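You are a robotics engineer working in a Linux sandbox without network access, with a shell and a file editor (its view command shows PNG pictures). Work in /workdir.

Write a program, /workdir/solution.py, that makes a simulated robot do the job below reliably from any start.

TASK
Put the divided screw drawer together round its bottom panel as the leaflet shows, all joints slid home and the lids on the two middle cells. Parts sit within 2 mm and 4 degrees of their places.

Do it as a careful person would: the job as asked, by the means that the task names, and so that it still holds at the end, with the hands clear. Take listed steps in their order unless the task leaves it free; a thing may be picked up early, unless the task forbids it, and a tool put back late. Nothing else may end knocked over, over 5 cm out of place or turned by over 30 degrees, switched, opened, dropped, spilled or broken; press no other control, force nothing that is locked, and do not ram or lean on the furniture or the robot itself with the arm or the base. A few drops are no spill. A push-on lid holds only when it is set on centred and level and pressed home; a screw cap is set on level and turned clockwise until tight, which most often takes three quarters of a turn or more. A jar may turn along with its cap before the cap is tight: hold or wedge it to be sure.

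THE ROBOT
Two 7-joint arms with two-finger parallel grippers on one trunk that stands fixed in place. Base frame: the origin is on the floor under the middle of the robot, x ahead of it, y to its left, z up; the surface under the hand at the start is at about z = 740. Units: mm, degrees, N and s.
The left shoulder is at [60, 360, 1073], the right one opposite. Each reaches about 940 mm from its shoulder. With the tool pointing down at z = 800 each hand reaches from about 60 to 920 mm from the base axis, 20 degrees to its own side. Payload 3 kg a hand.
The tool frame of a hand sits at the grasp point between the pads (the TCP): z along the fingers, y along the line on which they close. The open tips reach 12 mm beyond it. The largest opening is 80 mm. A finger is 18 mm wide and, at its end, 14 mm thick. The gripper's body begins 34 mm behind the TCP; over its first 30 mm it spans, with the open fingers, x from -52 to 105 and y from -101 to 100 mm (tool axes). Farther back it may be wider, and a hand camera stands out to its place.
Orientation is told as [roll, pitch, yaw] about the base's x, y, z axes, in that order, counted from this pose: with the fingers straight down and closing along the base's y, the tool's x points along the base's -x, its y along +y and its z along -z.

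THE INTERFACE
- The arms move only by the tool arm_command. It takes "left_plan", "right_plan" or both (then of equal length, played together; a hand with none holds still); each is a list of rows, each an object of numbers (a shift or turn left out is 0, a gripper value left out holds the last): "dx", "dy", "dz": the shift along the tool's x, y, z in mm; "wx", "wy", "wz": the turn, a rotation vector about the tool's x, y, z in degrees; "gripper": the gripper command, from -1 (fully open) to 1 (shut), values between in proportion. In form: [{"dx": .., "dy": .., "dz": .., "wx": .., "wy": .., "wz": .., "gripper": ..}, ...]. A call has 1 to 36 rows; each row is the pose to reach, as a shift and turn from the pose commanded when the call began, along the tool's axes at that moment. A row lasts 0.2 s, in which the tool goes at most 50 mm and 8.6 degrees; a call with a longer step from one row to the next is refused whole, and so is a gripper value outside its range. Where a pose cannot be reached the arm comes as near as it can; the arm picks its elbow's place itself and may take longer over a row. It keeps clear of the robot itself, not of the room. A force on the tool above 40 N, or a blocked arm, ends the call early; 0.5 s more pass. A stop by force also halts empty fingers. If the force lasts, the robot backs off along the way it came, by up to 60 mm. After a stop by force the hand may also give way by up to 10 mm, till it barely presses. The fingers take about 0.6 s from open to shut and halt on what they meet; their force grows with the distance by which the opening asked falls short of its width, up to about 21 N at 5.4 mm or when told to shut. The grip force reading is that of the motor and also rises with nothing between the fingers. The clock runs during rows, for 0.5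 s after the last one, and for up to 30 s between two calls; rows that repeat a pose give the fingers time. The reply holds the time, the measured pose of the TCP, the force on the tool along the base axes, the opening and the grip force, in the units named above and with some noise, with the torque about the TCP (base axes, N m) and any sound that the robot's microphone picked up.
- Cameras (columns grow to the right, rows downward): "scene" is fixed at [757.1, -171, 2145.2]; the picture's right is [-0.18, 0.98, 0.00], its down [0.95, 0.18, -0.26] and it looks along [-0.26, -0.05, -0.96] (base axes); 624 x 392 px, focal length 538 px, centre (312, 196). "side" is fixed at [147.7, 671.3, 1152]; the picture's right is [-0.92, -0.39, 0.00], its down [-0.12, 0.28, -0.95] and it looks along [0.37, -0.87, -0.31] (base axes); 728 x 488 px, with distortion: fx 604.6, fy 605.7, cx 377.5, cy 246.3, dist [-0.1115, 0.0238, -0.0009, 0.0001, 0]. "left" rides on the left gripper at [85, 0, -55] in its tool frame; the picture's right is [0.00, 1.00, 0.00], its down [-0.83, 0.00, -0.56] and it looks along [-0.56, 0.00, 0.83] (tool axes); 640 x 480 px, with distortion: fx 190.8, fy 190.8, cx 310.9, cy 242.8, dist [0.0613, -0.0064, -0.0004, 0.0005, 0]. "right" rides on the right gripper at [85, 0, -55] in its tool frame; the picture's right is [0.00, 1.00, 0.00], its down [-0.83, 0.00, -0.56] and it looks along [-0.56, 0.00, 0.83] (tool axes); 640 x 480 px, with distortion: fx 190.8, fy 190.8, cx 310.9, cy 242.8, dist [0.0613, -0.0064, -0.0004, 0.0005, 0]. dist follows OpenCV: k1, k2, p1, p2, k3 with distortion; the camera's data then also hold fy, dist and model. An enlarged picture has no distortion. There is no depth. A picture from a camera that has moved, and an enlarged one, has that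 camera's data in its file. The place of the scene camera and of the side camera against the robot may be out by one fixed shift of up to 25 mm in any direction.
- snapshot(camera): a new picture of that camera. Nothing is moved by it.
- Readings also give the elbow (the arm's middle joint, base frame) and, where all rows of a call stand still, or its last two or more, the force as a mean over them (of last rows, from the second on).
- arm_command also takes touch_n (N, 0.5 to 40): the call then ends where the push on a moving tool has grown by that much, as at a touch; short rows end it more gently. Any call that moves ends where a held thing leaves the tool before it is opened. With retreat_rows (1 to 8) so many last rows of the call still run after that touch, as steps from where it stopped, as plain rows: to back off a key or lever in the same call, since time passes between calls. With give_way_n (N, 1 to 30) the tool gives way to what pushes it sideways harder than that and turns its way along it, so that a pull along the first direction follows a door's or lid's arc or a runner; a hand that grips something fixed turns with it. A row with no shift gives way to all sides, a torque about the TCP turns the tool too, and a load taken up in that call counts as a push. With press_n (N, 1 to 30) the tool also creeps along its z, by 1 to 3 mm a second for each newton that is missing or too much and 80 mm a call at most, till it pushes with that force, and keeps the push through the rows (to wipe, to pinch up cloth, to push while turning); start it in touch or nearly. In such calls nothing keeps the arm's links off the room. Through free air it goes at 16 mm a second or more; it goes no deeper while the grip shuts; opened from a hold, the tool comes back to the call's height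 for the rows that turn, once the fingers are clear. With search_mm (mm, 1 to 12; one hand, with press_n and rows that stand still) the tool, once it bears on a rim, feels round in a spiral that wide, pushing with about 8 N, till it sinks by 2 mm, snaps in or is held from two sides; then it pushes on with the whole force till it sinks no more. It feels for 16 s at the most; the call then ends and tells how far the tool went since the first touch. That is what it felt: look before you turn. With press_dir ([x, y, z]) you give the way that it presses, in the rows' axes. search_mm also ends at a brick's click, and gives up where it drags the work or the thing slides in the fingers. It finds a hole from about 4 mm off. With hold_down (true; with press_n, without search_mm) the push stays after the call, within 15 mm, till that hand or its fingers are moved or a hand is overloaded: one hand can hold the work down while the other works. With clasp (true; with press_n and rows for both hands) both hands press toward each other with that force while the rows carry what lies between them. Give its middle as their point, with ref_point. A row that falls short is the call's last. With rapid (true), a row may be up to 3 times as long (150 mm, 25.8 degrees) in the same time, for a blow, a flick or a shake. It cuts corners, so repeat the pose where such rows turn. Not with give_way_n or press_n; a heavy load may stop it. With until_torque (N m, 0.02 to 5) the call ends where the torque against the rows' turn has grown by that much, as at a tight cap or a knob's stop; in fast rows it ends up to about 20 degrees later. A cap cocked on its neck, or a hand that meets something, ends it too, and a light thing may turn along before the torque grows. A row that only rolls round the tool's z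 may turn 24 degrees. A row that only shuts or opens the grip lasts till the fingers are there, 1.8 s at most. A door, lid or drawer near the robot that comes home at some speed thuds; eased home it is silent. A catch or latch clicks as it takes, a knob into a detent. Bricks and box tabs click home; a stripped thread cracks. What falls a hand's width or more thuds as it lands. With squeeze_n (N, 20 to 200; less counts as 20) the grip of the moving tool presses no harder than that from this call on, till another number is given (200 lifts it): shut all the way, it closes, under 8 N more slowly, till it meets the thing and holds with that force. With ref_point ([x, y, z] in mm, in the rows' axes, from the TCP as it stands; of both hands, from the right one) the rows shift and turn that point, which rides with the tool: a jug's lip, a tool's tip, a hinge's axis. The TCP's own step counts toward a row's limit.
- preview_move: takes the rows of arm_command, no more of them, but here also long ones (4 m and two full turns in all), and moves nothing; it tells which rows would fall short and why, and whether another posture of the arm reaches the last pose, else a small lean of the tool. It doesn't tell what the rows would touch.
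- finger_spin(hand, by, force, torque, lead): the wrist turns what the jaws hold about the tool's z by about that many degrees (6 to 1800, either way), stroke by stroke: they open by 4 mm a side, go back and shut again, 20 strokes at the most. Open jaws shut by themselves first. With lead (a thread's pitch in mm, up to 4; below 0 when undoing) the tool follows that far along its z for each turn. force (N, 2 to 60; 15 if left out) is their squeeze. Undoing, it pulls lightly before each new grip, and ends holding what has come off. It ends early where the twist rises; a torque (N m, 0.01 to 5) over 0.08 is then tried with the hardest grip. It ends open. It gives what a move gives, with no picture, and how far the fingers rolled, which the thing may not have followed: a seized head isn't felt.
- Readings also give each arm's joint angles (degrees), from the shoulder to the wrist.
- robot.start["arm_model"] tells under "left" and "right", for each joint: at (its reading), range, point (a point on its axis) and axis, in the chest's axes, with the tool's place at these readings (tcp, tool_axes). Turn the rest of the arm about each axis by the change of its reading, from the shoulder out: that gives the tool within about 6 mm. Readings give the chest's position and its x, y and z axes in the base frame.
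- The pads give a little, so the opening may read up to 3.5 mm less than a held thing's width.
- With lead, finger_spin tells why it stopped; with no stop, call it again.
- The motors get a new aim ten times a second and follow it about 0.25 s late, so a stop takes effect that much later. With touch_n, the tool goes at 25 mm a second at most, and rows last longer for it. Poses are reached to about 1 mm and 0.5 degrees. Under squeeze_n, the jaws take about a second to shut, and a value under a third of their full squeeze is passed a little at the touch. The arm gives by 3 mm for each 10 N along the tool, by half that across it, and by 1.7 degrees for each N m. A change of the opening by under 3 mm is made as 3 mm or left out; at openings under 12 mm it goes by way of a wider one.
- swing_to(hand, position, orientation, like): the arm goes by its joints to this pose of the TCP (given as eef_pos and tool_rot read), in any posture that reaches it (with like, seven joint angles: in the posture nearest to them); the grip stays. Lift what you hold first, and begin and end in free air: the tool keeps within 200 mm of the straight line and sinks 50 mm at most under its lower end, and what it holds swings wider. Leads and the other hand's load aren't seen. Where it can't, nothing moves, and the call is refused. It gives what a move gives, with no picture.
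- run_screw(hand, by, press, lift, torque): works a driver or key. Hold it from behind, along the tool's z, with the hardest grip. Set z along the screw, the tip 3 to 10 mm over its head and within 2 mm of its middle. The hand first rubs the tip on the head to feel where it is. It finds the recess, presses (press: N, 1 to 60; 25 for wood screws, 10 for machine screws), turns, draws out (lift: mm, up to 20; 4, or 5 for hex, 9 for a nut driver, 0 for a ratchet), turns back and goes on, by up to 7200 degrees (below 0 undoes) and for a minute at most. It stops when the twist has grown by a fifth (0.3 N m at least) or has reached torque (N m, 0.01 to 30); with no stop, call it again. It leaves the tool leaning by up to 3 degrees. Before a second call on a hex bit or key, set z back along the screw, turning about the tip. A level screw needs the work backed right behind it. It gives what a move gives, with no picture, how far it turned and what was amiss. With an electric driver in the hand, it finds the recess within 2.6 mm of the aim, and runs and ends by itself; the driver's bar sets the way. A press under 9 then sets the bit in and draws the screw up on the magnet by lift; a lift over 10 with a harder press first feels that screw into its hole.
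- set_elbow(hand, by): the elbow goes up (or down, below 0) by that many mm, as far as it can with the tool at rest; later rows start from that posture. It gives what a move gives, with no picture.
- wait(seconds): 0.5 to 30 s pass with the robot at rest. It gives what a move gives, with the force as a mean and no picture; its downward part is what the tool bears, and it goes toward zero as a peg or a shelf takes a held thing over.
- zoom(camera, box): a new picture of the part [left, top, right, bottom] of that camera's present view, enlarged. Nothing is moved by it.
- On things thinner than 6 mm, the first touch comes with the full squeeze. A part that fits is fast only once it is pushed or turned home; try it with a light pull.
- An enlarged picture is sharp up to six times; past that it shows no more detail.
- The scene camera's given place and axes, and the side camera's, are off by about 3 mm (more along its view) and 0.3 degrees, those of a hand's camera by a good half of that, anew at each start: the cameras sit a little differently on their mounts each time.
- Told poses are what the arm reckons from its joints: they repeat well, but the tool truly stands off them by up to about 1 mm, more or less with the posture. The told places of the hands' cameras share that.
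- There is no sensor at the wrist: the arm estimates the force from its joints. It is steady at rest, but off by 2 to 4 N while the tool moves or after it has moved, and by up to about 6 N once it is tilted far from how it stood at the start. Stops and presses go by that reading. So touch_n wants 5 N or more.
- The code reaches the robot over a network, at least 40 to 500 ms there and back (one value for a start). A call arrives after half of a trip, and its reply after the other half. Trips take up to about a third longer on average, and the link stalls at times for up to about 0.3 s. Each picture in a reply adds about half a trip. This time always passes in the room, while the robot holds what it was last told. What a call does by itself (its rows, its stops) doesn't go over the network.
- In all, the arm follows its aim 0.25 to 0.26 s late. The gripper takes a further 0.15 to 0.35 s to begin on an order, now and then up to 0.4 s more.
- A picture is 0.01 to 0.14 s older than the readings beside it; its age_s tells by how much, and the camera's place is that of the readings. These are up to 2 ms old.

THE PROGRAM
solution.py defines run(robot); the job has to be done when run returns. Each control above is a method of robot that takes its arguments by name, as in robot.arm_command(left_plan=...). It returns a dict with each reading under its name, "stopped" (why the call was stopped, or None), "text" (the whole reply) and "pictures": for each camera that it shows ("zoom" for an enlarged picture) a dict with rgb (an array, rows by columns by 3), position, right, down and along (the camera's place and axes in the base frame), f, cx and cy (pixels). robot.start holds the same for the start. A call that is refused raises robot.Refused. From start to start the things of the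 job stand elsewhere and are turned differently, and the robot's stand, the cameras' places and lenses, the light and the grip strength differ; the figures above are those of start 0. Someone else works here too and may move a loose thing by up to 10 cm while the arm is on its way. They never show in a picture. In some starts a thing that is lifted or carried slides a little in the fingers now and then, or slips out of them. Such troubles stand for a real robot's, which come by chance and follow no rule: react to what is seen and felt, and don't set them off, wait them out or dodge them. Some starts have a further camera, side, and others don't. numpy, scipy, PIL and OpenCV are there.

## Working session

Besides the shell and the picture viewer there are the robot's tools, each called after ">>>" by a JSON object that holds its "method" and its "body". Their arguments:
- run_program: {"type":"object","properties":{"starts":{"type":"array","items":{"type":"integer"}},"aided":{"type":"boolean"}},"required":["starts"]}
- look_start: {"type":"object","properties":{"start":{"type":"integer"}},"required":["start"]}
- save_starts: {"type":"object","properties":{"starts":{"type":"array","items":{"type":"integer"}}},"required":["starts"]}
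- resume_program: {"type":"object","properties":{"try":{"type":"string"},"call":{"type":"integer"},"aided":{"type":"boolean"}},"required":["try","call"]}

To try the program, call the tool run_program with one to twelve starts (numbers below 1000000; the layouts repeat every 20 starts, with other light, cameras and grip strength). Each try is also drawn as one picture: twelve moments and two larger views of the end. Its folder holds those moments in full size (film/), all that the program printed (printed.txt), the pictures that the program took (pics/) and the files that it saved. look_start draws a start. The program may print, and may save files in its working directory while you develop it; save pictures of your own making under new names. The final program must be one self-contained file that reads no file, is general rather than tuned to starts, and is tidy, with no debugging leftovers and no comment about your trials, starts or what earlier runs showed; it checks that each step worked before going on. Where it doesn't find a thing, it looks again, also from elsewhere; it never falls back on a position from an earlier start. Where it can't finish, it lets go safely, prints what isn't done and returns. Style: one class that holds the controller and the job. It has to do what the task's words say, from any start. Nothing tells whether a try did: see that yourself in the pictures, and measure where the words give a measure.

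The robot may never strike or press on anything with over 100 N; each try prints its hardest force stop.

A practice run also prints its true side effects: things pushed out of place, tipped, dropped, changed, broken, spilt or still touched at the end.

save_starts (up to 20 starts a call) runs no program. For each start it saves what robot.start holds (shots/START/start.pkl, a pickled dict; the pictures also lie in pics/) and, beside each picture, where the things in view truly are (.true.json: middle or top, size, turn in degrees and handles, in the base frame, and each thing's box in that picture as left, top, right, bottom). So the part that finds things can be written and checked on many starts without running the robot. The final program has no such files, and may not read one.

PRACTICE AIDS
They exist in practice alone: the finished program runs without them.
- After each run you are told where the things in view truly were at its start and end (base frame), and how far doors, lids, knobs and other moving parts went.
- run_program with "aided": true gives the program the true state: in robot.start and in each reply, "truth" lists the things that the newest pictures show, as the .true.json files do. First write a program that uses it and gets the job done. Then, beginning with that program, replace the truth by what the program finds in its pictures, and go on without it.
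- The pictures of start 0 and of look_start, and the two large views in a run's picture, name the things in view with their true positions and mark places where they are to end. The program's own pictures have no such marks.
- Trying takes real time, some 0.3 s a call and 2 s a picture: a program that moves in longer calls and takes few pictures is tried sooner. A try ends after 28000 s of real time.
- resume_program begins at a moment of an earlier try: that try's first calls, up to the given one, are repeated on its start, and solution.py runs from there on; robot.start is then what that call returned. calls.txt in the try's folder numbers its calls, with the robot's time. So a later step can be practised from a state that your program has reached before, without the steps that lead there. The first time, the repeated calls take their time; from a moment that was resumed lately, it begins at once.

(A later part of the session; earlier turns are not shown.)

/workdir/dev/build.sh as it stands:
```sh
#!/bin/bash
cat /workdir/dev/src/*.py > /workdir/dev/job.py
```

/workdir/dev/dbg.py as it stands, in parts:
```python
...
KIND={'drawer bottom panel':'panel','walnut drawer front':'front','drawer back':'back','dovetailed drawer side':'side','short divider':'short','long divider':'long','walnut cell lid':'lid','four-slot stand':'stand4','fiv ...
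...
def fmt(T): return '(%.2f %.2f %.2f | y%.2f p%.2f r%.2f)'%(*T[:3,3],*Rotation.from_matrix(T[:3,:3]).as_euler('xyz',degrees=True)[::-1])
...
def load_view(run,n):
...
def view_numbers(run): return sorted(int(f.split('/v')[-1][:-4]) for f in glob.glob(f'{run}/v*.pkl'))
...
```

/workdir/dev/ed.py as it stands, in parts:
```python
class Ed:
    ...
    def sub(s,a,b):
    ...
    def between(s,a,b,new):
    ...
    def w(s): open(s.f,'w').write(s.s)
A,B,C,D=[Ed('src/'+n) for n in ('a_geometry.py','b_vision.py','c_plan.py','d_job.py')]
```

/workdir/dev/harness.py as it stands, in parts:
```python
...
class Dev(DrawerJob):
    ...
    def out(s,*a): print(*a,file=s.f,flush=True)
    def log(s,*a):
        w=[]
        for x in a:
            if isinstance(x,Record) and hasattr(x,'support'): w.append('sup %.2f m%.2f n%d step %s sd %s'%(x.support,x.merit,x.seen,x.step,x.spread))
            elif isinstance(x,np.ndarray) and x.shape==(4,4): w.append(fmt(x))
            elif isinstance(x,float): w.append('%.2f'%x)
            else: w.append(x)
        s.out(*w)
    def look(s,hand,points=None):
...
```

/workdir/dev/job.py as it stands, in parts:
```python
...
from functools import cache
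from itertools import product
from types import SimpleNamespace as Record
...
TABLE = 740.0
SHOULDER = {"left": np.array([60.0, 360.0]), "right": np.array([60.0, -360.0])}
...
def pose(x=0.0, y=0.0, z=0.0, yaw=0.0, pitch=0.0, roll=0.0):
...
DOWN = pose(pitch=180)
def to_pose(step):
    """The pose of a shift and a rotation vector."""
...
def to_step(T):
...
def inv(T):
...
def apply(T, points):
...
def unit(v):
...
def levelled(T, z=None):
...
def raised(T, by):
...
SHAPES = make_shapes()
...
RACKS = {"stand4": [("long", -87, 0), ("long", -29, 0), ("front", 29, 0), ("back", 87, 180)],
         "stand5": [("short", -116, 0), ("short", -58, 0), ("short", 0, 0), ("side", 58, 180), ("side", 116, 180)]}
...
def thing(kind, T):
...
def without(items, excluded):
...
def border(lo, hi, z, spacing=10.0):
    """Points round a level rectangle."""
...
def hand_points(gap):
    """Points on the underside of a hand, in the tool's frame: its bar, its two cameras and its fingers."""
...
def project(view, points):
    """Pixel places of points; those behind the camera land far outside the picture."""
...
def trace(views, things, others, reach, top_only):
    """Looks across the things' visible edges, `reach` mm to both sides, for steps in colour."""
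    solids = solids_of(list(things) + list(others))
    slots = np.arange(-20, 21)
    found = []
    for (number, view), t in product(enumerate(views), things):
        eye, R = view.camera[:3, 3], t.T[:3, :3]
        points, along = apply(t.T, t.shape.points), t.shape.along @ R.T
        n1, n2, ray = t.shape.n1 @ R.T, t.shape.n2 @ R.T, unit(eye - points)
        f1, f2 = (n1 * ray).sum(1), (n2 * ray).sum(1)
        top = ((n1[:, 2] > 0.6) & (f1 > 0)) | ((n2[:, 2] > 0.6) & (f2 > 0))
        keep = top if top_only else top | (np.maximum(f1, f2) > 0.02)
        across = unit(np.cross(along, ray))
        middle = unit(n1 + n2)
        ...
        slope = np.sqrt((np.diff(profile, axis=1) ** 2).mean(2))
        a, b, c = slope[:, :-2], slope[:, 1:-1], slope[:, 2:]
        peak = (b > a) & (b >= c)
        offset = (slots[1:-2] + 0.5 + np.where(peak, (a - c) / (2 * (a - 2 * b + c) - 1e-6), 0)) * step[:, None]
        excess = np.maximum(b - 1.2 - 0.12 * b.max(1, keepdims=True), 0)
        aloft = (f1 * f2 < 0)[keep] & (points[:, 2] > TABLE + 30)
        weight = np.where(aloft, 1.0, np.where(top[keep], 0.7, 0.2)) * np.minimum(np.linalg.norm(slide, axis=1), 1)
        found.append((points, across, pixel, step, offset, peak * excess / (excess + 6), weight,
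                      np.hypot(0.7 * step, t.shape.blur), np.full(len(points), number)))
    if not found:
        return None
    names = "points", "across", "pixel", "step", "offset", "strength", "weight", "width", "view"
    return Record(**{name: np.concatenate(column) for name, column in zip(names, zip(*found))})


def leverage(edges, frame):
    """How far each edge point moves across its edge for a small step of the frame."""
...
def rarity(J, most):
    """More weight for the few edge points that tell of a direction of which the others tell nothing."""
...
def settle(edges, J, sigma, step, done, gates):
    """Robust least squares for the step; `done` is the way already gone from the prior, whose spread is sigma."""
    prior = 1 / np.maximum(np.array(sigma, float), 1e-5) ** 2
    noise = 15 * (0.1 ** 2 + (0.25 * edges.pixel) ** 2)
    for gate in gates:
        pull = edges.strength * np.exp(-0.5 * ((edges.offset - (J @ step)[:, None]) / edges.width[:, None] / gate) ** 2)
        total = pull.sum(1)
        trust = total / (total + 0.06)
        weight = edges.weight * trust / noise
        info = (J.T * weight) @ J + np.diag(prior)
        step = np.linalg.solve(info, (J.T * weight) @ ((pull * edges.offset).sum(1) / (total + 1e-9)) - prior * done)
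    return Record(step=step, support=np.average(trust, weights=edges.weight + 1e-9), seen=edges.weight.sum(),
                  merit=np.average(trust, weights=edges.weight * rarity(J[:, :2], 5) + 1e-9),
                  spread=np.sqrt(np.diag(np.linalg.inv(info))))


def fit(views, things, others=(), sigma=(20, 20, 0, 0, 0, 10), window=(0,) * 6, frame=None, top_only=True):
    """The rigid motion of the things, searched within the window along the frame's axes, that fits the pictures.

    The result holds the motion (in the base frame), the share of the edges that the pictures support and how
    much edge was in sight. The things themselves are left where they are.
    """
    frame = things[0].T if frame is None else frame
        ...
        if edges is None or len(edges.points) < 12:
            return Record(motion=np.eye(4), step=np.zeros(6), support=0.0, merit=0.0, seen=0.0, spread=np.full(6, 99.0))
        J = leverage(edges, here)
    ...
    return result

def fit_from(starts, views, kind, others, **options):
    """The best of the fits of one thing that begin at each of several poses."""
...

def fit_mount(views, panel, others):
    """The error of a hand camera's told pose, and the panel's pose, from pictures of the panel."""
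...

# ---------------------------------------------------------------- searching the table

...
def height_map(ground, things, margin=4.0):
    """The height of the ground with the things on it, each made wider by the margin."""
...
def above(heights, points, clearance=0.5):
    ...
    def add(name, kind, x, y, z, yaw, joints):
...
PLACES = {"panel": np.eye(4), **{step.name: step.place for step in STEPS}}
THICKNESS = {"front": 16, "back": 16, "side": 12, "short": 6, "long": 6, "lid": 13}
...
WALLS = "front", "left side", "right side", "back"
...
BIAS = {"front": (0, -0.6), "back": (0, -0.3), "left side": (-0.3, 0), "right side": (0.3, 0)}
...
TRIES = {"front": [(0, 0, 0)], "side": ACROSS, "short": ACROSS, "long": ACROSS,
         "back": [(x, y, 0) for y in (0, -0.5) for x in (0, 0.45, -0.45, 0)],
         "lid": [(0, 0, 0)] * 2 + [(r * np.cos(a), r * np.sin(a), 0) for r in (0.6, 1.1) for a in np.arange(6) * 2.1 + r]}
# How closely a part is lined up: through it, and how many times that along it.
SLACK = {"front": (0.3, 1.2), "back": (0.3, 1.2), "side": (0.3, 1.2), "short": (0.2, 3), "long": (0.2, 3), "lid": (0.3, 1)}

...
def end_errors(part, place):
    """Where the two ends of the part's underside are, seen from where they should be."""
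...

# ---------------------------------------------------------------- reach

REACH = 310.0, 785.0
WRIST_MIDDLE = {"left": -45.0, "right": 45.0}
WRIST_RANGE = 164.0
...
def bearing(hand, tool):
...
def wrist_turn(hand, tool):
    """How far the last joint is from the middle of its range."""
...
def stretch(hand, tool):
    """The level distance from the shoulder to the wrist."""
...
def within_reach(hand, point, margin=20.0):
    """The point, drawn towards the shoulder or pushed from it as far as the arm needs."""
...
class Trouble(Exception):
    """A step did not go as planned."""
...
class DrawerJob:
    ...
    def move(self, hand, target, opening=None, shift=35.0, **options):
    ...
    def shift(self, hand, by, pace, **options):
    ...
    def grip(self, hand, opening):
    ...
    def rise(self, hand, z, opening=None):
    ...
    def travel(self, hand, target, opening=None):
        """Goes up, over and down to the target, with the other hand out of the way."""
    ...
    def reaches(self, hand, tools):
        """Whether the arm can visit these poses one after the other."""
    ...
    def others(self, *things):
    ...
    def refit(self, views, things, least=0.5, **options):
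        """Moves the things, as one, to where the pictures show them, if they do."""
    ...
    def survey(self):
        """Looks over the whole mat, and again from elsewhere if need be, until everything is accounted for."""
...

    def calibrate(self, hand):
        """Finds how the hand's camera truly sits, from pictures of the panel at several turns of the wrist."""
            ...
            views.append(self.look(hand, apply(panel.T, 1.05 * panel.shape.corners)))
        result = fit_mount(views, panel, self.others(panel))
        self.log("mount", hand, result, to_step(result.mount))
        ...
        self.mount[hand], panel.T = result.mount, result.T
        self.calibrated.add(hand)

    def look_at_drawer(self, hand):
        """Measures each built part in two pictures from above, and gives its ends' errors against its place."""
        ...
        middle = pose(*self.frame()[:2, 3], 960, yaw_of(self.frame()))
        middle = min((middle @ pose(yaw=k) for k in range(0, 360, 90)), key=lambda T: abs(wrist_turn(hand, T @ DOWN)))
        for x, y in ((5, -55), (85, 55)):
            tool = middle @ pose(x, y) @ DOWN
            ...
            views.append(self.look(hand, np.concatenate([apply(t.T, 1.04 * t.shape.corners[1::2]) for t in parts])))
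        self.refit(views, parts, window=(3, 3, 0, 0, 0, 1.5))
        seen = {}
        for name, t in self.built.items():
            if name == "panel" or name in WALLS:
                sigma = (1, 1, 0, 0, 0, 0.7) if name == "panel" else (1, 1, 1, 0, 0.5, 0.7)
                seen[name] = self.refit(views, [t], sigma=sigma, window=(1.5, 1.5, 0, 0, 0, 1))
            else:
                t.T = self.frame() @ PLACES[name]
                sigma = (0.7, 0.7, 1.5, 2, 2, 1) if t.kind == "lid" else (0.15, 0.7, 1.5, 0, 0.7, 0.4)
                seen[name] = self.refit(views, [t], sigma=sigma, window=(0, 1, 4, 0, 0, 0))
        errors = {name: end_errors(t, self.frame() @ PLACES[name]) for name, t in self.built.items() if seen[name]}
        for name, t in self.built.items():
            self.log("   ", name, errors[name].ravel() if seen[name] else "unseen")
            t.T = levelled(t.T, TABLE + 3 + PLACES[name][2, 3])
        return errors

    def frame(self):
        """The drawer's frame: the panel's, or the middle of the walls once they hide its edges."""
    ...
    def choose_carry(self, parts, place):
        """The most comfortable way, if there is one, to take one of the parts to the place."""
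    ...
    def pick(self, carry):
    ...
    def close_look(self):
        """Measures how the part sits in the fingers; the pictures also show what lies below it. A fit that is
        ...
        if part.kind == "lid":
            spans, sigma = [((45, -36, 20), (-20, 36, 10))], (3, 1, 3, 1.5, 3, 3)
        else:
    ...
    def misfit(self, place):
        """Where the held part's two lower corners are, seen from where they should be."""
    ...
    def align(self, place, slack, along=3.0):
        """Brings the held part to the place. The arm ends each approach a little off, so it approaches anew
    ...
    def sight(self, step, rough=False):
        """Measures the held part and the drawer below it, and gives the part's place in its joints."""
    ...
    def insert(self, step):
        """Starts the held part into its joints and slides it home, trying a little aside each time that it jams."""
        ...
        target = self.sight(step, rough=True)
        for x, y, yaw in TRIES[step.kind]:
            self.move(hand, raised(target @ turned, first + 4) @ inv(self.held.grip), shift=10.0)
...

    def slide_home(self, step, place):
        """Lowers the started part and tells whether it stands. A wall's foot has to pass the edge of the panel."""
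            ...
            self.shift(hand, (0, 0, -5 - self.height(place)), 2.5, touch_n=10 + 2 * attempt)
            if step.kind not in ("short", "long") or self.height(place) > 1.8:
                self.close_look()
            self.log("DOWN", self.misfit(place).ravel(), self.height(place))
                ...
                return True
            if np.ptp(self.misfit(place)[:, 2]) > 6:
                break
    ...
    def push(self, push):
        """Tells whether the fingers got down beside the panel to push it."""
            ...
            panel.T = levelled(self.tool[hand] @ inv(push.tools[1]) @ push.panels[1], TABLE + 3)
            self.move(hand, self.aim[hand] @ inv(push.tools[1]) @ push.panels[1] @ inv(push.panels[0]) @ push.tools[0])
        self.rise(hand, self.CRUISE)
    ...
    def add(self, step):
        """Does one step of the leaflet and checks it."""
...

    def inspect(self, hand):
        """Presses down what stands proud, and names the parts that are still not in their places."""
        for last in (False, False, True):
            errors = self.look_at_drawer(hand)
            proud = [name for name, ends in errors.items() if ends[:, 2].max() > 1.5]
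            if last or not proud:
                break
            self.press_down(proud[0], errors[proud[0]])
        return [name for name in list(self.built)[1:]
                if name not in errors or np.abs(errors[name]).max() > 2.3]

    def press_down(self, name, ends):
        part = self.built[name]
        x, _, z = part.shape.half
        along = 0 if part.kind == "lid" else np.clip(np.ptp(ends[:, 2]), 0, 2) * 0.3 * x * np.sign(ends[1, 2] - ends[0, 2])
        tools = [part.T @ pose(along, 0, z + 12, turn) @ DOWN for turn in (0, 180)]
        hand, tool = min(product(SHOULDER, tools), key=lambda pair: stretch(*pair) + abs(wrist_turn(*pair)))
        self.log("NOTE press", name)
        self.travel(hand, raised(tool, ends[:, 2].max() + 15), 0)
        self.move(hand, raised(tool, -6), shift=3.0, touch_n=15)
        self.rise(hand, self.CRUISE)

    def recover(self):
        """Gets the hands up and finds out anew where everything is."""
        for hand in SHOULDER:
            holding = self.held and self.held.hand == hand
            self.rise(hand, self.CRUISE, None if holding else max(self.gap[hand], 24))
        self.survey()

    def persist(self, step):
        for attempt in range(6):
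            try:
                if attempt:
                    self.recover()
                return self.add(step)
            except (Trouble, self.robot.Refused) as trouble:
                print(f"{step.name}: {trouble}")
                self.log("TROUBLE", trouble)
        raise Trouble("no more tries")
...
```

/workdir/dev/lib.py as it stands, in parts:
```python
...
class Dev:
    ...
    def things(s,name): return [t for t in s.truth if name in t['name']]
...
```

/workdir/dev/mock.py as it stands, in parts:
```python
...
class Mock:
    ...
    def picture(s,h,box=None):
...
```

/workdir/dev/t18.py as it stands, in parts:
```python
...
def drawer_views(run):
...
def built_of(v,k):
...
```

View /workdir/pics/a.png

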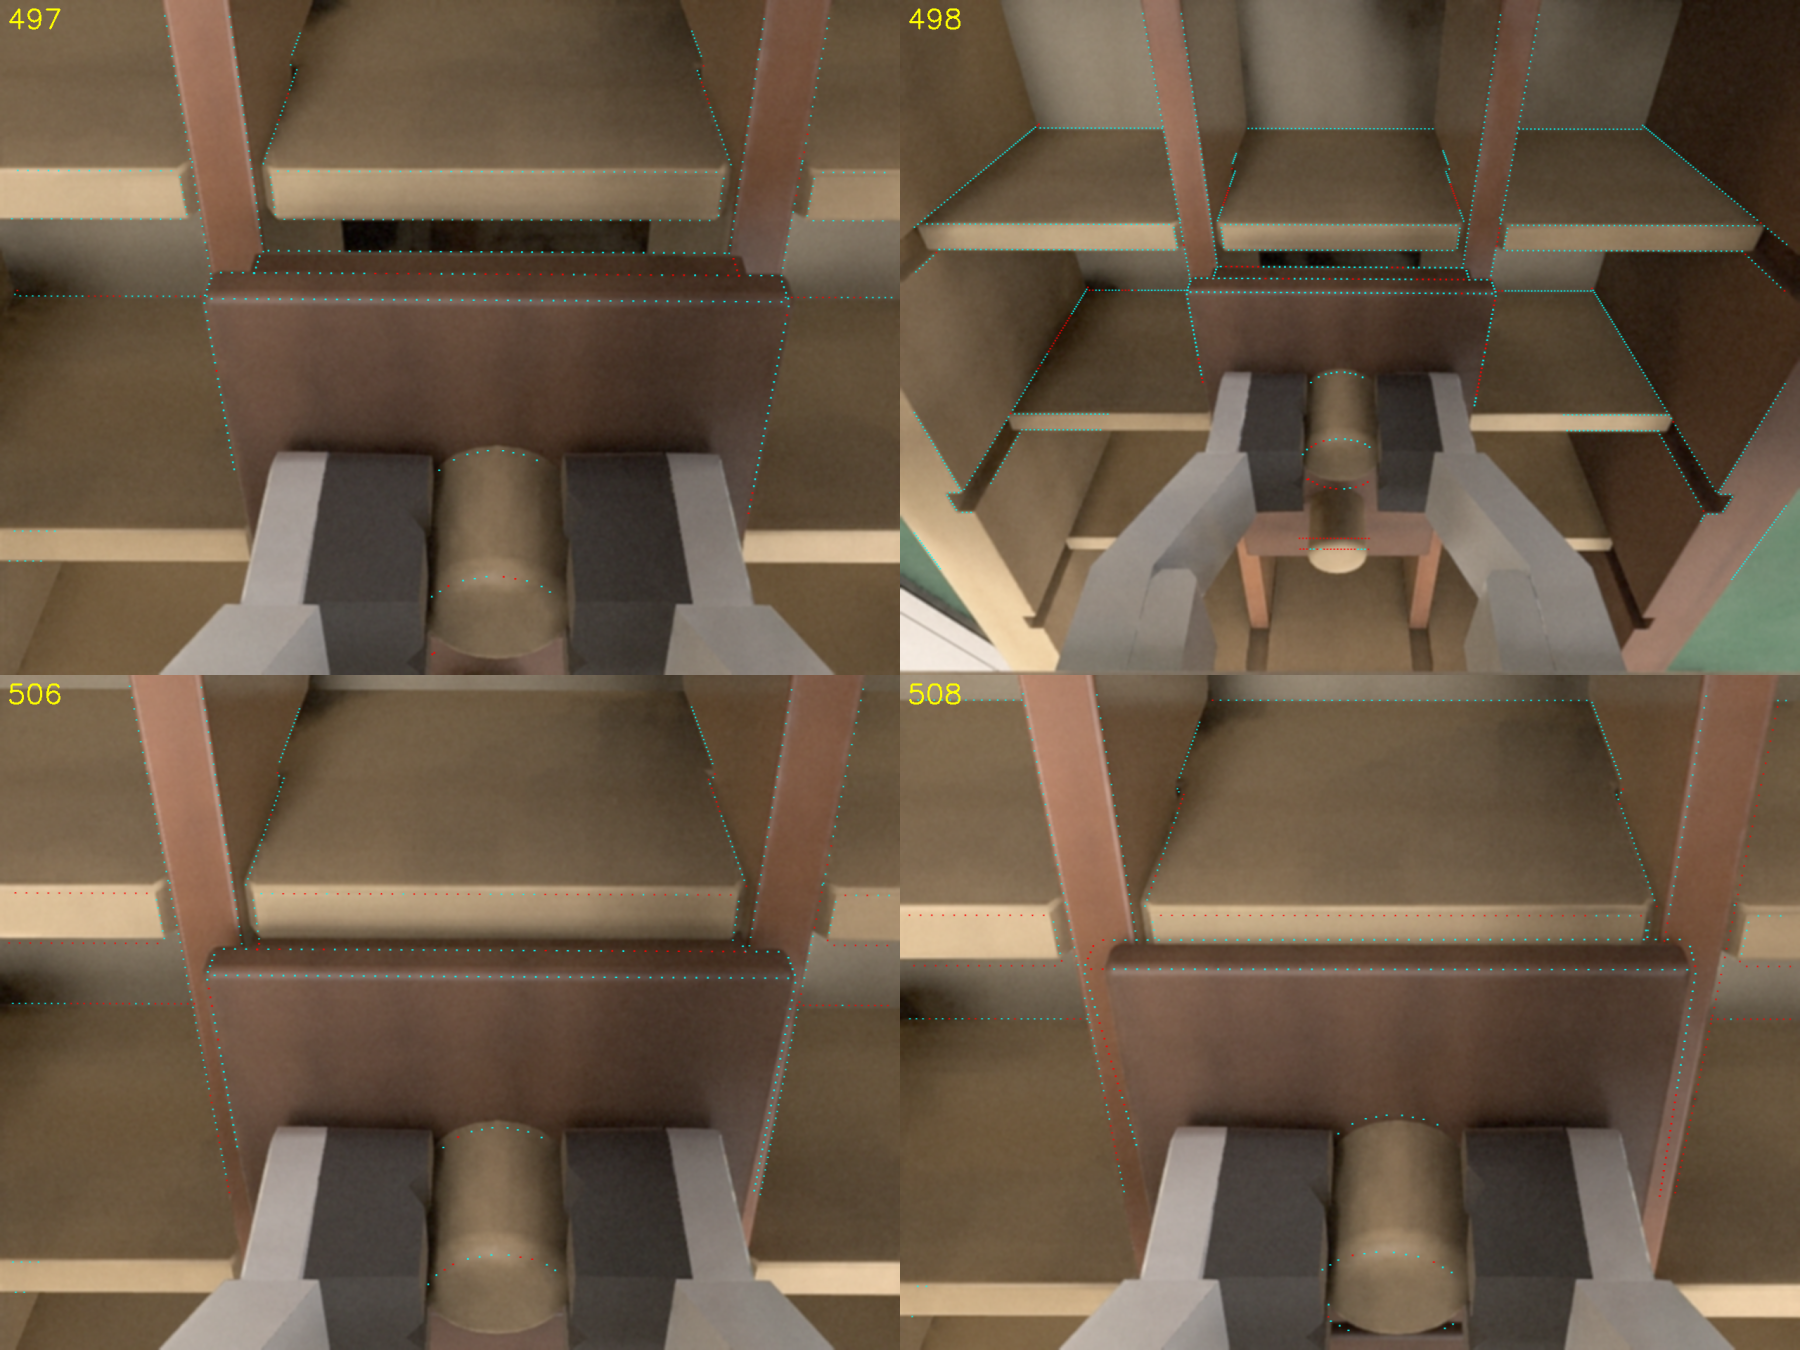

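```bash
cd /workdir/dev && cat ed.py && cp -r src src_v3 && python - <<'EOF'
from ed import *
B.sub('''np.hypot(0.7 * step, t.shape.blur), np.full(len(points), number)))''','''np.hypot(0.7 * step, t.shape.blur), np.full(len(points), number), np.full(len(points), owner)))''')
B.sub('''"weight", "width", "view"''','''"weight", "width", "view", "owner"''')
B.sub('''for (number, view), t in product(enumerate(views), things):''','''for (number, view), (owner, t) in product(enumerate(views), enumerate(things)):''')
B.between('''    return Record(step=step, support=np.average(trust''','''def fit(views''','''    return Record(step=step, trust=trust, support=np.average(trust, weights=edges.weight + 1e-9), seen=edges.weight.sum(),
                  merit=np.average(trust, weights=edges.weight * rarity(J[:, :2], 5) + 1e-9))


''')
B.sub(''', seen=0.0, spread=np.full(6, 99.0))''',''', seen=0.0)''')
B.between('''def fit_mount(''','''# ---------------------------------------------------------------- searching the table''','''def fit_together(views, things, others, sigmas, lenses, lens_sigma, reach):
    """Moves each thing by itself, and corrects the cameras, till all pictures agree. Pictures with the same number
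    in `lenses` share one correction. Gives the share of each thing's edges that the pictures support."""
    starts = [t.T for t in things], [view.camera for view in views]
    sigma = np.array(list(sigmas) + [lens_sigma] * (max(lenses) + 1), float)
    done = np.zeros_like(sigma)
    for reach, gates in ((reach, np.linspace(reach, 2, 5)), (3, (2.5, 2, 1.5, 1)), (2, (1.5, 1, 1))):
        edges = trace(views, things, others, reach, True)
        if edges is None:
            return np.zeros(len(things))
        J = np.zeros((len(edges.points), *done.shape))
        for number, t in enumerate(things):
            J[edges.owner == number, number] = leverage(edges, t.T)[edges.owner == number]
        for number, (view, lens) in enumerate(zip(views, lenses)):
            J[edges.view == number, len(things) + lens] = -leverage(edges, view.camera)[edges.view == number]
        result = settle(edges, J.reshape(len(J), -1), sigma.ravel(), np.zeros(done.size), done.ravel(), gates)
        done += result.step.reshape(done.shape)
        for t, T, step in zip(things, starts[0], done):
            t.T = T @ to_pose(step)
        for view, T, lens in zip(views, starts[1], lenses):
            view.camera = T @ to_pose(done[len(things) + lens])
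    totals = [np.bincount(edges.owner, weight, len(things)) for weight in (edges.weight * result.trust, edges.weight)]
    return totals[0] / (totals[1] + 1)


''')
D.between('''        result = fit_mount(views''','''        self.calibrated.add(hand)''','''        measured = thing("panel", panel.T)
        support = fit_together(views, [measured], self.others(panel), [(10, 10, 0, 0, 0, 5)], [0] * 5, (2.5,) * 3 + (0.3,) * 3, 8)
        self.log("mount", hand, support, to_step(inv(views[0].told) @ views[0].camera))
        if support[0] < 0.6:
            raise Trouble("the panel is not where it was")
        self.mount[hand], panel.T = inv(views[0].told) @ views[0].camera, measured.T
''')
EOF
sed -i "s/ step %s sd %s'%(x.support,x.merit,x.seen,x.step,x.spread)/ step %s'%(x.support,x.merit,x.seen,x.step)/" harness.py; bash build.sh
cat > t19.py <<'EOF'
from t18 import *
for run in sys.argv[2:]:
  print(run)
  for ns,k in drawer_views(run)[:int(sys.argv[1])]:
    vs=[load_view(run,n) for n in ns]
    b=built_of(vs[0],k); parts=list(b.values()); oth=without(vs[0].things,parts)
    r=fit(vs,parts,oth,window=(3,3,0,0,0,1.5))
    for t in parts: t.T=r.motion@t.T
    c0=[v.camera for v in vs]
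    sig=[(0.8,0.8,0,0,0,0.5)]*len(parts); sig[-1]=(1,1,1,0,.5,.5)
    sup=fit_together(vs,parts,oth,sig,[0,1],(.7,.7,1,.15,.15,.15),4)
    if 'back' in b: fr=levelled(b['panel'].T@to_pose(np.mean([to_step(inv(b['panel'].T)@b[n].T@inv(PLACES[n])) for n in WALLS],0)),743)
    else: fr=b['panel'].T
    s=' '.join('%s(%.1f %.1f)'%(n[0]+n[-1],*end_errors(t,fr@PLACES[n]).mean(0)[:2]) for n,t in list(b.items())[:5])
    print(ns[0],'%.2f %.2f'%(sup[0],sup[1:].min()),s,'new',end_errors(parts[-1],fr@PLACES[list(b)[-1]]).ravel()[[0,1,4,2,5]].round(1))
EOF
export OMP_NUM_THREADS=1; python t19.py 12 ../runs/024_start26 ../runs/024_start10 ../runs/024_start2
```

```text
class Ed:
    def __init__(s,f): s.f='/workdir/dev/'+f; s.s=open(s.f).read()
    def sub(s,a,b):
        assert a in s.s,a; s.s=s.s.replace(a,b,1); s.w()
    def between(s,a,b,new):
        i=s.s.index(a); j=s.s.index(b,i) if b else len(s.s); s.s=s.s[:i]+new+s.s[j:]; s.w()
    def w(s): open(s.f,'w').write(s.s)
A,B,C,D=[Ed('src/'+n) for n in ('a_geometry.py','b_vision.py','c_plan.py','d_job.py')]
../runs/024_start26
64 0.93 0.89 pl(0.0 -0.0) ft(0.5 0.1) new [ 0.6  0.3 -0.2  0.1 -0.6]
110 0.93 0.87 pl(0.0 0.0) ft(-0.4 -0.0) le(-0.5 -0.1) new [-0.5  0.3 -0.6  0.4  0.2]
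166 0.93 0.83 pl(-0.0 0.0) ft(1.2 0.2) le(-0.3 1.1) re(-0.5 -1.2) new [-0.5 -0.9 -1.5 -0.2 -0.6]
213 0.92 0.88 pl(0.0 -0.0) ft(2.4 -0.0) le(-0.1 3.0) re(-0.5 -2.0) new [-0.5 -1.9 -2.   0.6  0.8]
268 0.93 0.88 pl(0.0 0.0) ft(2.4 0.3) le(-0.0 2.9) re(-0.2 -2.0) new [-0.2 -2.  -1.9  0.4  0.5]
317 0.93 0.89 pl(-0.0 -0.0) ft(4.2 0.5) le(-0.2 4.3) re(0.4 -3.8) new [ 0.4 -3.8 -3.7  0.6  0.8]
353 0.00 0.88 pl(-2.1 -0.4) ft(-0.2 0.0) le(0.5 -0.2) re(0.3 0.3) bk(-0.3 -0.2) new [-0.3 -0.8  0.3  0.1 -0.1]
384 0.18 0.83 pl(-2.4 -0.6) ft(0.1 -0.0) le(0.3 -0.2) re(0.3 0.3) bk(-0.3 -0.3) new [-0.2 -0.1 -0.  -0.1 -0.6]
392 0.48 0.83 pl(-3.2 -0.7) ft(0.1 0.0) le(0.3 -0.1) re(0.3 0.4) bk(-0.1 -0.3) new [-0.1  0.3  0.   0.1 -0.3]
423 0.43 0.84 pl(-3.3 -1.0) ft(0.2 -0.0) le(0.2 -0.3) re(0.2 0.3) bk(-0.1 -0.3) new [-0.2 -0.1  0.   0.  -0.5]
../runs/024_start10
140 0.93 0.86 pl(0.0 0.0) ft(-0.6 -0.8) new [-0.6 -0.2 -1.4 -0.7 -0.1]
176 0.93 0.85 pl(0.0 0.0) ft(-1.1 -0.7) le(0.2 -0.2) new [ 0.2  0.3 -0.8  1.1 -0.1]
216 0.93 0.83 pl(-0.0 -0.0) ft(-0.4 -0.8) le(0.1 -0.0) re(-2.1 0.8) new [-2.1  0.8  0.7 -0.1 -0.3]
260 0.00 0.82 pl(0.4 1.0) ft(0.2 0.1) le(-0.1 0.0) re(-0.5 0.2) bk(-0.1 0.1) new [-0.1  0.6 -0.3  0.8 -0.1]
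294 0.00 0.83 pl(0.7 0.9) ft(0.6 -0.0) le(0.1 0.1) re(-0.6 -0.0) bk(0.0 0.0) new [ 0.6 -0.4  0.2 -0.3 -0.7]
326 0.00 0.83 pl(0.6 1.0) ft(0.5 -0.1) le(0.1 0.2) re(-0.6 -0.0) bk(-0.0 -0.0) new [ 0.1 -0.2  0.2 -0.2 -0.4]
360 0.09 0.87 pl(0.9 1.2) ft(-0.1 -0.5) le(-0.0 0.2) re(-0.1 0.1) bk(0.2 -0.4) new [-0.4 -0.3 -0.   0.1  0.3]
393 0.00 0.83 pl(0.9 1.1) ft(-0.0 -0.3) le(0.1 0.1) re(-0.1 -0.0) bk(0.2 -0.6) new [-0.6 -0.3 -0.3 -0.4 -0.9]
477 0.03 0.83 pl(1.4 1.3) ft(-0.1 -0.4) le(-0.1 0.3) re(0.4 0.3) bk(0.1 -0.0) new [-0.3 -0.   0.5 -0.2 -0.9]
520 0.00 0.83 pl(1.6 1.1) ft(-0.2 -0.3) le(-0.2 0.2) re(0.1 0.0) bk(0.3 -0.3) new [-0.4 -0.1 -0.  -0.3 -0.9]
568 0.16 0.82 pl(2.4 1.2) ft(-0.1 -0.2) le(0.2 0.1) re(0.3 -0.0) bk(0.4 -0.4) new [ 0.5 -0.3  0.1 -0.1 -1. ]
614 0.26 0.82 pl(2.8 1.5) ft(-0.0 -0.2) le(0.3 0.1) re(0.6 0.2) bk(0.3 -0.4) new [-1.1 -0.6  0.4 -0.1 -1. ]
../runs/024_start2
163 0.93 0.87 pl(0.0 -0.0) ft(-0.1 -0.3) new [-0.1 -0.7 -0.  -0.3 -1.1]
204 0.93 0.84 pl(-0.0 0.0) ft(-0.1 -0.3) le(0.2 -0.5) new [ 0.2 -0.5 -0.5  0.8  0.4]
244 0.92 0.85 pl(0.0 0.0) ft(0.0 -0.0) le(0.0 -0.5) re(-0.0 0.3) new [-0.   0.1  0.5  0.1  0.1]
278 0.20 0.84 pl(0.2 -0.1) ft(0.2 -0.1) le(0.0 -0.1) re(-0.4 -0.1) bk(-0.1 -0.7) new [-0.1 -0.4 -1.   0.   0.2]
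317 0.00 0.83 pl(0.2 0.0) ft(0.4 -0.1) le(-0.2 0.1) re(-0.4 0.1) bk(-0.1 -0.7) new [ 0.7 -0.2 -0.2 -0.2 -0.6]
347 0.00 0.86 pl(0.2 0.2) ft(0.3 -0.1) le(0.0 0.1) re(-0.3 -0.1) bk(0.1 -0.7) new [ 0.8 -0.1  0.3 -0.  -0.2]
379 0.25 0.86 pl(0.9 0.3) ft(0.3 -0.1) le(0.0 -0.0) re(-0.3 -0.1) bk(-0.0 -0.7) new [ 0.6 -0.4 -0.3  0.4 -0.4]
419 0.35 0.86 pl(0.9 0.2) ft(0.2 -0.2) le(0.0 -0.0) re(-0.2 -0.1) bk(0.0 -0.7) new [-0.4 -0.1 -0.1 -0.4 -0.8]
447 0.07 0.85 pl(0.4 0.3) ft(0.2 -0.3) le(0.2 -0.0) re(0.2 -0.1) bk(0.0 -0.5) new [-0.6 -0.   0.5 -0.1  0. ]
480 0.22 0.81 pl(0.6 0.3) ft(0.3 -0.3) le(0.2 0.0) re(0.2 -0.0) bk(0.0 -0.5) new [0.7 0.5 0.7 0.3 0.1]
572 0.00 0.83 pl(0.2 0.4) ft(0.2 -1.4) le(-1.2 0.1) re(0.1 -0.1) bk(0.3 -0.5) new [ 0.2  0.6  0.7  0.  -0.2]
576 0.03 0.83 pl(0.3 0.4) ft(0.2 -1.5) le(-1.2 0.1) re(0.1 -0.1) bk(0.3 -0.5) new [ 0.4  0.5  0.7 -0.1 -0.3]
```

```bash
cd /workdir/dev && python - <<'EOF'
from ed import *
# ---- inspection
D.between('''        self.refit(views, parts, window=(3, 3, 0, 0, 0, 1.5))
        seen = {}''','''    def frame(self):''','''        self.refit(views, parts, window=(3, 3, 0, 0, 0, 1.5))
        open_edges = ["right side" not in self.built, "back" not in self.built]
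        sigmas = [np.multiply((1, 1, 0, 0, 0, 0.5), open_edges + [open_edges[1]] * 4)]
        sigmas += [(0.8, 0.8, 0, 0, 0, 0.5)] * (len(parts) - 2) + [(1, 1, 1, 0, 0.5, 0.5)]
        supports = fit_together(views, parts, self.others(*parts), sigmas, (0, 1), (0.7, 0.7, 1, 0.15, 0.15, 0.15), 4)
        errors = {}
        for (name, t), support in list(zip(self.built.items(), supports))[1:]:
            if support > 0.7 or self.refit(views, [t], 0.6, sigma=(2, 2, 5, 3, 3, 1), window=(2, 2, 7, 0, 2, 0)):
                errors[name] = end_errors(t, self.frame() @ PLACES[name])
                t.T = levelled(t.T, TABLE + 3 + PLACES[name][2, 3])
            self.log("   ", name, support, errors[name].ravel() if name in errors else "unseen")
        return errors

''')
D.between('''    def inspect(self, hand):''','''    def press_down(''','''    def inspect(self, hand):
        """Presses down what stands proud, closes the dovetails once the short dividers are in, and names the parts
        that are still not in their places."""
        for attempt in range(4):
            errors = self.look_at_drawer(hand, 90 * (attempt % 2))
            faults = [name for name in list(self.built)[1:]
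                      if name not in errors or errors[name][:, 2].max() > 2 or np.abs(errors[name]).max() > 5]
            if attempt == 3:
                break
            if faults and faults[0] in errors:
                self.press_down(faults[0], errors[faults[0]])
            elif not faults and "short divider 3" in self.built and attempt < 2 and gaping(errors) > 1.0:
                self.close_up()
            elif not faults:
                break
        return faults

    def touch(self, tools, opening, force):
        """Takes the first of the ways (from, to) that an arm can go, and goes it till the fingertips bear that force."""
        heights = height_map(self.ground, self.others(*self.built.values()))
        ways = [(hand, way) for hand, way in product(SHOULDER, tools)
                if above(heights, apply(way[0], hand_points(opening))) and abs(wrist_turn(hand, way[0])) < WRIST_RANGE - 6]
        for hand, (start, end) in sorted(ways, key=lambda way: abs(stretch(way[0], way[1][0]) - 520)):
            if self.reaches(hand, [start, end]):
                self.travel(hand, raised(start, 50), opening)
                if not self.move(hand, start, shift=5.0, touch_n=10):
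                    self.move(hand, end, shift=2.5, touch_n=force)
                    self.move(hand, raised(start, 5), shift=3.0)
                return self.rise(hand, self.CRUISE)

    def close_up(self):
        """Pushes low on the front or the back until the whole drawer slides, which takes up the dovetails' play."""
        self.log("NOTE close up")
        stances = [(self.built[name].T @ pose(0, -8, -1, 90), pose(pitch=-10) @ pose(-9, 0, 12, flip) @ DOWN)
                   for name in ("back", "front") for flip in (0, 180)]
        self.touch([[face @ pose(depth) @ stance for depth in (-8, 8)] for face, stance in stances], 80, 15)

''')
D.between('''        tools = [part.T @ pose(along, 0, z + 12, turn)''','''    def recover(self):''','''        self.log("NOTE press", name)
        self.touch([[part.T @ pose(along, 0, z + 12 + height, turn) @ DOWN for height in (ends[:, 2].max() + 8, -6)]
                    for turn in (0, 180)], 0, 15)

''')
D.sub('''def look_at_drawer(self, hand):''','''def look_at_drawer(self, hand, turn):''')
D.sub('''for k in range(0, 360, 90)), key=lambda T: abs(wrist_turn(hand, T @ DOWN)))''','''for k in range(0, 360, 90)),
                     key=lambda T: abs(wrist_turn(hand, T @ DOWN) - turn))''')
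C.sub('''# ---------------------------------------------------------------- reach
''','''def gaping(errors):
    """By how much the front and the back stand farther apart than they should."""
    return -(errors["front"][:, 1] + errors["back"][::-1, 1]).min()


# ---------------------------------------------------------------- reach
''')
# ---- entries
D.sub('''(3, 1, 3, 1.5, 3, 3)''','''(3, 1, 3, 0, 3, 3)''')
D.between('''        for x, y, yaw in TRIES[step.kind]:''','''    def slide_home(''','''        aside = 0.0
        for x, y, yaw in TRIES[step.kind]:
            self.move(hand, raised(target @ turned, first + 4) @ inv(self.held.grip), shift=10.0)
            target = self.sight(step)
            start = target @ pose(*BIAS.get(step.name, (0, 0))) @ pose(x + aside, y, 0, yaw) @ turned
            self.align(raised(start, first + 2.5), *SLACK[step.kind])
            if (step.kind in ("front", "lid") or self.enter(start, last)) and self.slide_home(step, target @ turned):
                return
            if step.kind in ("short", "long"):
                aside = 0.6 * aside - 0.45 * turned[0, 0] * np.clip(np.diff(self.misfit(start)[:, 2])[0] / 2, -1, 1)
            self.shift(hand, (0, 0, first + 4 - self.misfit(start)[:, 2].min()), 4.0)
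        raise Trouble("it does not go into its joints")

    def enter(self, place, last):
        """Lowers the part a little way into its joints, and tells whether both ends went along."""
        self.shift(self.held.hand, (0, 0, last - 6.5 - self.misfit(place)[:, 2].mean()), 1.5, touch_n=14)
        self.close_look()
        self.log("ENTRY", self.misfit(place).ravel() - (0, 0, last, 0, 0, last))
        return self.misfit(place)[:, 2].max() < last - 3.4

''')
D.sub('''            if step.kind not in ("short", "long") or self.height(place) > 1.8:
                self.close_look()''','''            if step.name in WALLS or (step.kind != "lid" and self.height(place) > 1.8):
                self.close_look()''')
D.sub('''            if np.ptp(self.misfit(place)[:, 2]) > 6:''','''            if step.kind == "lid" or np.ptp(self.misfit(place)[:, 2]) > 6:''')
C.sub('''"short": (0.2, 3), "long": (0.2, 3)''','''"short": (0.2, 2), "long": (0.2, 1.6)''')
# ---- push retreat
D.sub('''            self.move(hand, self.aim[hand] @ inv(push.tools[1]) @ push.panels[1] @ inv(push.panels[0]) @ push.tools[0])''',
'''            back = self.aim[hand] @ inv(push.tools[1]) @ push.panels[1] @ inv(push.panels[0]) @ push.tools[0]
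            self.move(hand, raised(back, 8), shift=3.0)''')
# ---- fallen parts
B.s+='''


# ---------------------------------------------------------------- searching for a fallen part

def strange_edges(view, things):
    """The direction of a picture's edges, as a doubled angle, where the things do not account for them."""
    turn = (((cv2.Sobel(view.image, -1, 1, 0) + 1j * cv2.Sobel(view.image, -1, 0, 1)) / 8) ** 2).mean(2)
    known = np.zeros(turn.shape, np.uint8)
    edges = trace([view], things, (), 2.0, False)
    if edges:
        known[tuple(np.rint(project(view, edges.points)).astype(int).T[::-1])] = 1
    field = turn / (np.abs(turn) + 4) * (1 - cv2.dilate(known, np.ones((5, 5))))
    return cv2.GaussianBlur(field.real, (0, 0), 1.2) + 1j * cv2.GaussianBlur(field.imag, (0, 0), 1.2)


def evidence(view, starts, ends):
    """How much of each line in space, from -1 to 1, runs along strange edges in the picture."""
    a, b = (project(view, points) @ (1, 1j) for points in (starts, ends))
    uv = a[..., None] + (b - a)[..., None] * np.linspace(0.04, 0.96, 12)
    height, width = view.strange.shape
    inside = (uv.real > 0) & (uv.real < width - 1) & (uv.imag > 0) & (uv.imag < height - 1)
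    uv = np.rint(uv * inside)
    field = (view.strange[uv.imag.astype(int), uv.real.astype(int)] * inside).mean(-1)
    return -(field * np.exp(-2j * np.angle(b - a))).real


def sight_lines(view):
    """The rays to both ends of the longest straight strange edges in an enlarged picture."""
    found = cv2.createLineSegmentDetector(quant=0.8).detect(np.clip(view.image[..., 0], 0, 255).astype(np.uint8))[0]
    ends = np.zeros((0, 2, 2)) if found is None else found.reshape(-1, 2, 2)
    rays = np.dstack([(ends - view.centre) / view.f, np.ones(ends.shape[:2])]) @ view.camera[:3, :3].T
    merit = evidence(view, *(view.camera[:3, 3] + 300 * rays).transpose(1, 0, 2))
    return rays[np.argsort(-(merit - 0.2) * np.linalg.norm(ends[:, 0] - ends[:, 1], axis=1))[:60]]


def strange_lines(views, longest, count):
    """The straight edges in space that the pictures agree on best, as pairs of ends."""
    rays, lines = [sight_lines(view) for view in views], []
    for i, j in permutations(range(len(views)), 2):
        eye, planes = views[i].camera[:3, 3], np.cross(rays[j][:, 0], rays[j][:, 1])
        depths = planes @ (views[j].camera[:3, 3] - eye) / (rays[i] @ planes.T + 1e-9)
        lines.append((eye + depths.transpose(0, 2, 1)[..., None] * rays[i][:, None]).reshape(-1, 2, 3))
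    lines = np.concatenate(lines)
    lengths = np.linalg.norm(lines[:, 0] - lines[:, 1], axis=1)
    likely = (np.abs(lines[..., 2] - TABLE - 75) < 79).all(1) & (lengths > 25) & (lengths < longest + 8)
    lines, lengths = lines[likely], lengths[likely]
    scores = np.sort([evidence(view, lines[:, 0], lines[:, 1]) for view in views], axis=0)[-3:].min(0) * lengths ** 0.5
    best = []
    while len(best) < count and len(lines):
        best.append(lines[np.argmax(scores)])
        apart = np.linalg.norm(np.cross(lines - best[-1][0], unit(best[-1][1] - best[-1][0])), axis=2).max(1) > 3
        lines, scores = lines[apart], scores[apart]
    return best


def box_evidence(views, poses, half, axes=(0, 1, 2)):
    """For a box at each of the poses: the length of its edges along these axes that the pictures support."""
    total = 0
    for axis, signs in product(axes, product((-1, 1), repeat=2)):
        middle, way = np.insert(signs, axis, 0) * half, np.eye(3)[axis] * half
        starts, ends = (poses[:, :3, :3] @ (middle + s * way) + poses[:, :3, 3] for s in (-1, 1))
        for view in views:
            eyes = np.einsum("nji,nj->ni", poses[:, :3, :3], view.camera[:3, 3] - poses[:, :3, 3])
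            facing = ((eyes - middle) * np.sign(middle)).max(1) > 0
            total = total + facing * 2 * half[axis] * evidence(view, starts, ends)
    return total / len(views)


def poses_along(line, views, shape):
    """The likeliest poses, with their evidence, of a part that has one of its long edges on the line."""
    lo, hi = shape.solids[0]
    half, length = (hi - lo) / 2, np.linalg.norm(line[1] - line[0])
    way = unit(line[1] - line[0])
    frame = pose(*line.mean(0), np.degrees(np.arctan2(way[1], way[0])), -np.degrees(np.arcsin(way[2])))
    rolled = frame @ rollings() @ pose(0, *half[1:])
    lowest = (rolled @ np.c_[shape.corners * (0, 1, 1) * half / shape.half, np.ones(8)].T)[:, 2].min(1)
    scores = box_evidence(views, rolled, half * (length / 2 / half[0], 1, 1), [0]) - 999 * (lowest < TABLE - 4)
    play = max(half[0] - length / 2, 0) + 8
    for _ in range(3):
        k = np.argmax(scores)
        scores[max(k - 4, 0):k + 5] = -np.inf
        slid = rolled[k] @ np.array([pose(x) for x in np.arange(-play, play, 2)])
        totals = box_evidence(views, slid, half)
        yield totals.max(), slid[totals.argmax()] @ pose(*-(lo + hi) / 2)


@cache
def rollings():
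    return np.array([pose(yaw=flip) @ pose(roll=roll) for flip in (0, 180) for roll in range(0, 360, 2)])


def sunk(part, things):
    """The share of the part's edges that lies in the table or in other things."""
    points = apply(part.T, 0.97 * part.shape.points[::5])
    inside = points[:, 2] < TABLE - 2.5
    for T, (lo, hi) in solids_of(t for t in things if t.kind not in RACKS):
        local = apply(inv(T), points)
        inside |= ((local > lo + 1) & (local < hi - 1)).all(1)
    return inside.mean()


def find_fallen(views, kind, things):
    """The part, in whatever way it lies among the things, as the pictures show it best; None if they do not."""
    shape = SHAPES[kind]
    for view in views:
        view.strange = strange_edges(view, things)
    guesses = [guess for line in strange_lines(views, 2 * shape.half[0], 20) for guess in poses_along(line, views, shape)]
    tried, results = [], []
    middle = pose(*shape.solids[0].mean(0))
    for score, T in sorted(guesses, key=lambda guess: -guess[0]):
        corners = apply(T, shape.corners)
        if (len(tried) == 4 or sunk(thing(kind, T), things) > 0.25
                or any(np.linalg.norm(corners[:, None] - other, axis=2).min(1).max() < 5 for other in tried)):
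            continue
        tried.append(corners)
        flips = [T @ middle @ pose(yaw=yaw, roll=roll) @ inv(middle) for yaw in (0, 180) for roll in (0, 180)]
        result = fit_from(flips, views, kind, things, sigma=(5, 5, 5, 5, 3, 3), window=(4, 3, 3, 0, 0, 0), top_only=False)
        result.score = score
        results.append(result)
    return results
'''
B.w()
A.sub('from itertools import product','from itertools import permutations, product')
D.sub('''    def calibrate(self, hand):''','''    def look_round(self, point):
        """Four close pictures of what lies round a point, with the known things there measured anew."""
        hand = min(SHOULDER, key=lambda hand: abs(np.linalg.norm(point[:2] - SHOULDER[hand]) - 500))
        x, y = within_reach(hand, point, 45)
        views = []
        for turn in (-135, -45, 45, 135):
            yaw = bearing(hand, pose(x, y)) + WRIST_MIDDLE[hand] + turn
            self.travel(hand, pose(x, y, 1000, yaw) @ pose(-45) @ DOWN, 80)
            views.append(self.look(hand, apply(pose(*point[:2], 0, yaw), border((-170, -170), (170, 170), TABLE + 20, 340))))
        return views

    def calibrate(self, hand):''')
EOF
bash build.sh; python -c "
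import cv2; print(cv2.__version__); cv2.createLineSegmentDetector(quant=0.8)"
cat > /workdir/solution.py <<'EOF'
import sys; sys.path.insert(0,'/workdir/dev')
from harness import *
def run(robot):
    j=Dev(robot); rng=np.random.default_rng(int(abs(robot.start['left_eef_pos'][0])*10))
    j.survey()
    for h in SHOULDER: j.calibrate(h)
    order=[['front','side','short','long','lid'],['back','short','side','lid','long'],['long','side','short','front','lid']][rng.integers(3)]
    for kind in order:
        try:
            parts=[t for t in j.things if t.kind==kind]; part=parts[rng.integers(len(parts))]
            c=j.choose_carry([part],part.T)
            if not c: continue
            j.pick(c); h=c.hand
            T=raised(j.aim[h],rng.uniform(25,70))
            j.move(h,T,shift=20)
            if rng.random()<.35:
                j.rise(h,915); u=rng.uniform(.3,1); T=j.aim[h].copy(); T[:2,3]=within_reach(h,(1-u)*T[:2,3]+u*j.frame()[:2,3])
            T=pose(*rng.normal(0,1.5,2))@T@to_pose(np.r_[0,0,0,rng.normal(0,2,3)])
            j.move(h,T); j.held=None; j.grip(h,THICKNESS[kind]+12); p=j.tool[h][:3,3]
            j.things=without(j.things,[part])
            views=j.look_round(p)
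            t0=time.process_time(); res=find_fallen(views,kind,j.things)
            j.out('DROP',kind,j.robot.n,p,'cpu %.1f'%(time.process_time()-t0))
            for r in res: j.out('  cand %.0f sup %.2f m %.2f n %d'%(r.score,r.support,r.merit,r.seen),fmt(r.T))
            if res:
                part.T=max(res,key=lambda r:r.merit*r.score).T; j.things.append(part)
                t=min([t for t in j.truth if KIND.get(t['name'])==kind],key=lambda t:np.linalg.norm(t['centre']-part.T[:3,3]),default=None)
                if t: j.out('  truth',t['centre'],t['yaw'],t['tilt'],t['foot_top_z'])
        except (Trouble,robot.Refused) as e:
            j.out('TROUBLE',kind,e); j.held=None
            for h in SHOULDER: j.rise(h,950,30)
EOF
```

```text
4.12.0
```

```bash
cd /workdir/dev && export OMP_NUM_THREADS=1 && python - <<'EOF'
from dbg import *
import time
v=[load_view('../runs/024_start2',n) for n in (163,165,161,159) if n in view_numbers('../runs/024_start2')]
print(len(v))
th=v[0].things; f=[t for t in th if t.kind=='front'][0]
t0=time.time()
for r in find_fallen(v,'front',without(th,[f])): print(r.score,r.support,r.merit,r.seen,fmt(r.T))
print(fmt(f.T),time.time()-t0)
EOF
```

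```text
2
454.7322955882797 0.8649290313247303 0.8650038495663358 1120.4843504022158 (370.30 -193.52 774.66 | y65.55 p-0.21 r179.35)
332.1630293507864 0.3268594570948462 0.2947734081706422 1040.3654538636526 (367.60 -170.68 773.71 | y65.55 p-0.17 r-6.93)
313.96038075221975 0.45972903350261757 0.4287901953060357 183.37571192666047 (697.02 -176.07 817.28 | y20.36 p45.63 r18.99)
312.31867946006565 0.6056756573717255 0.5061958324131007 819.0945657634613 (398.94 -129.27 774.54 | y65.56 p-0.13 r-0.01)
(370.57 -194.11 776.00 | y-114.61 p0.00 r0.00) 3.731985092163086
```

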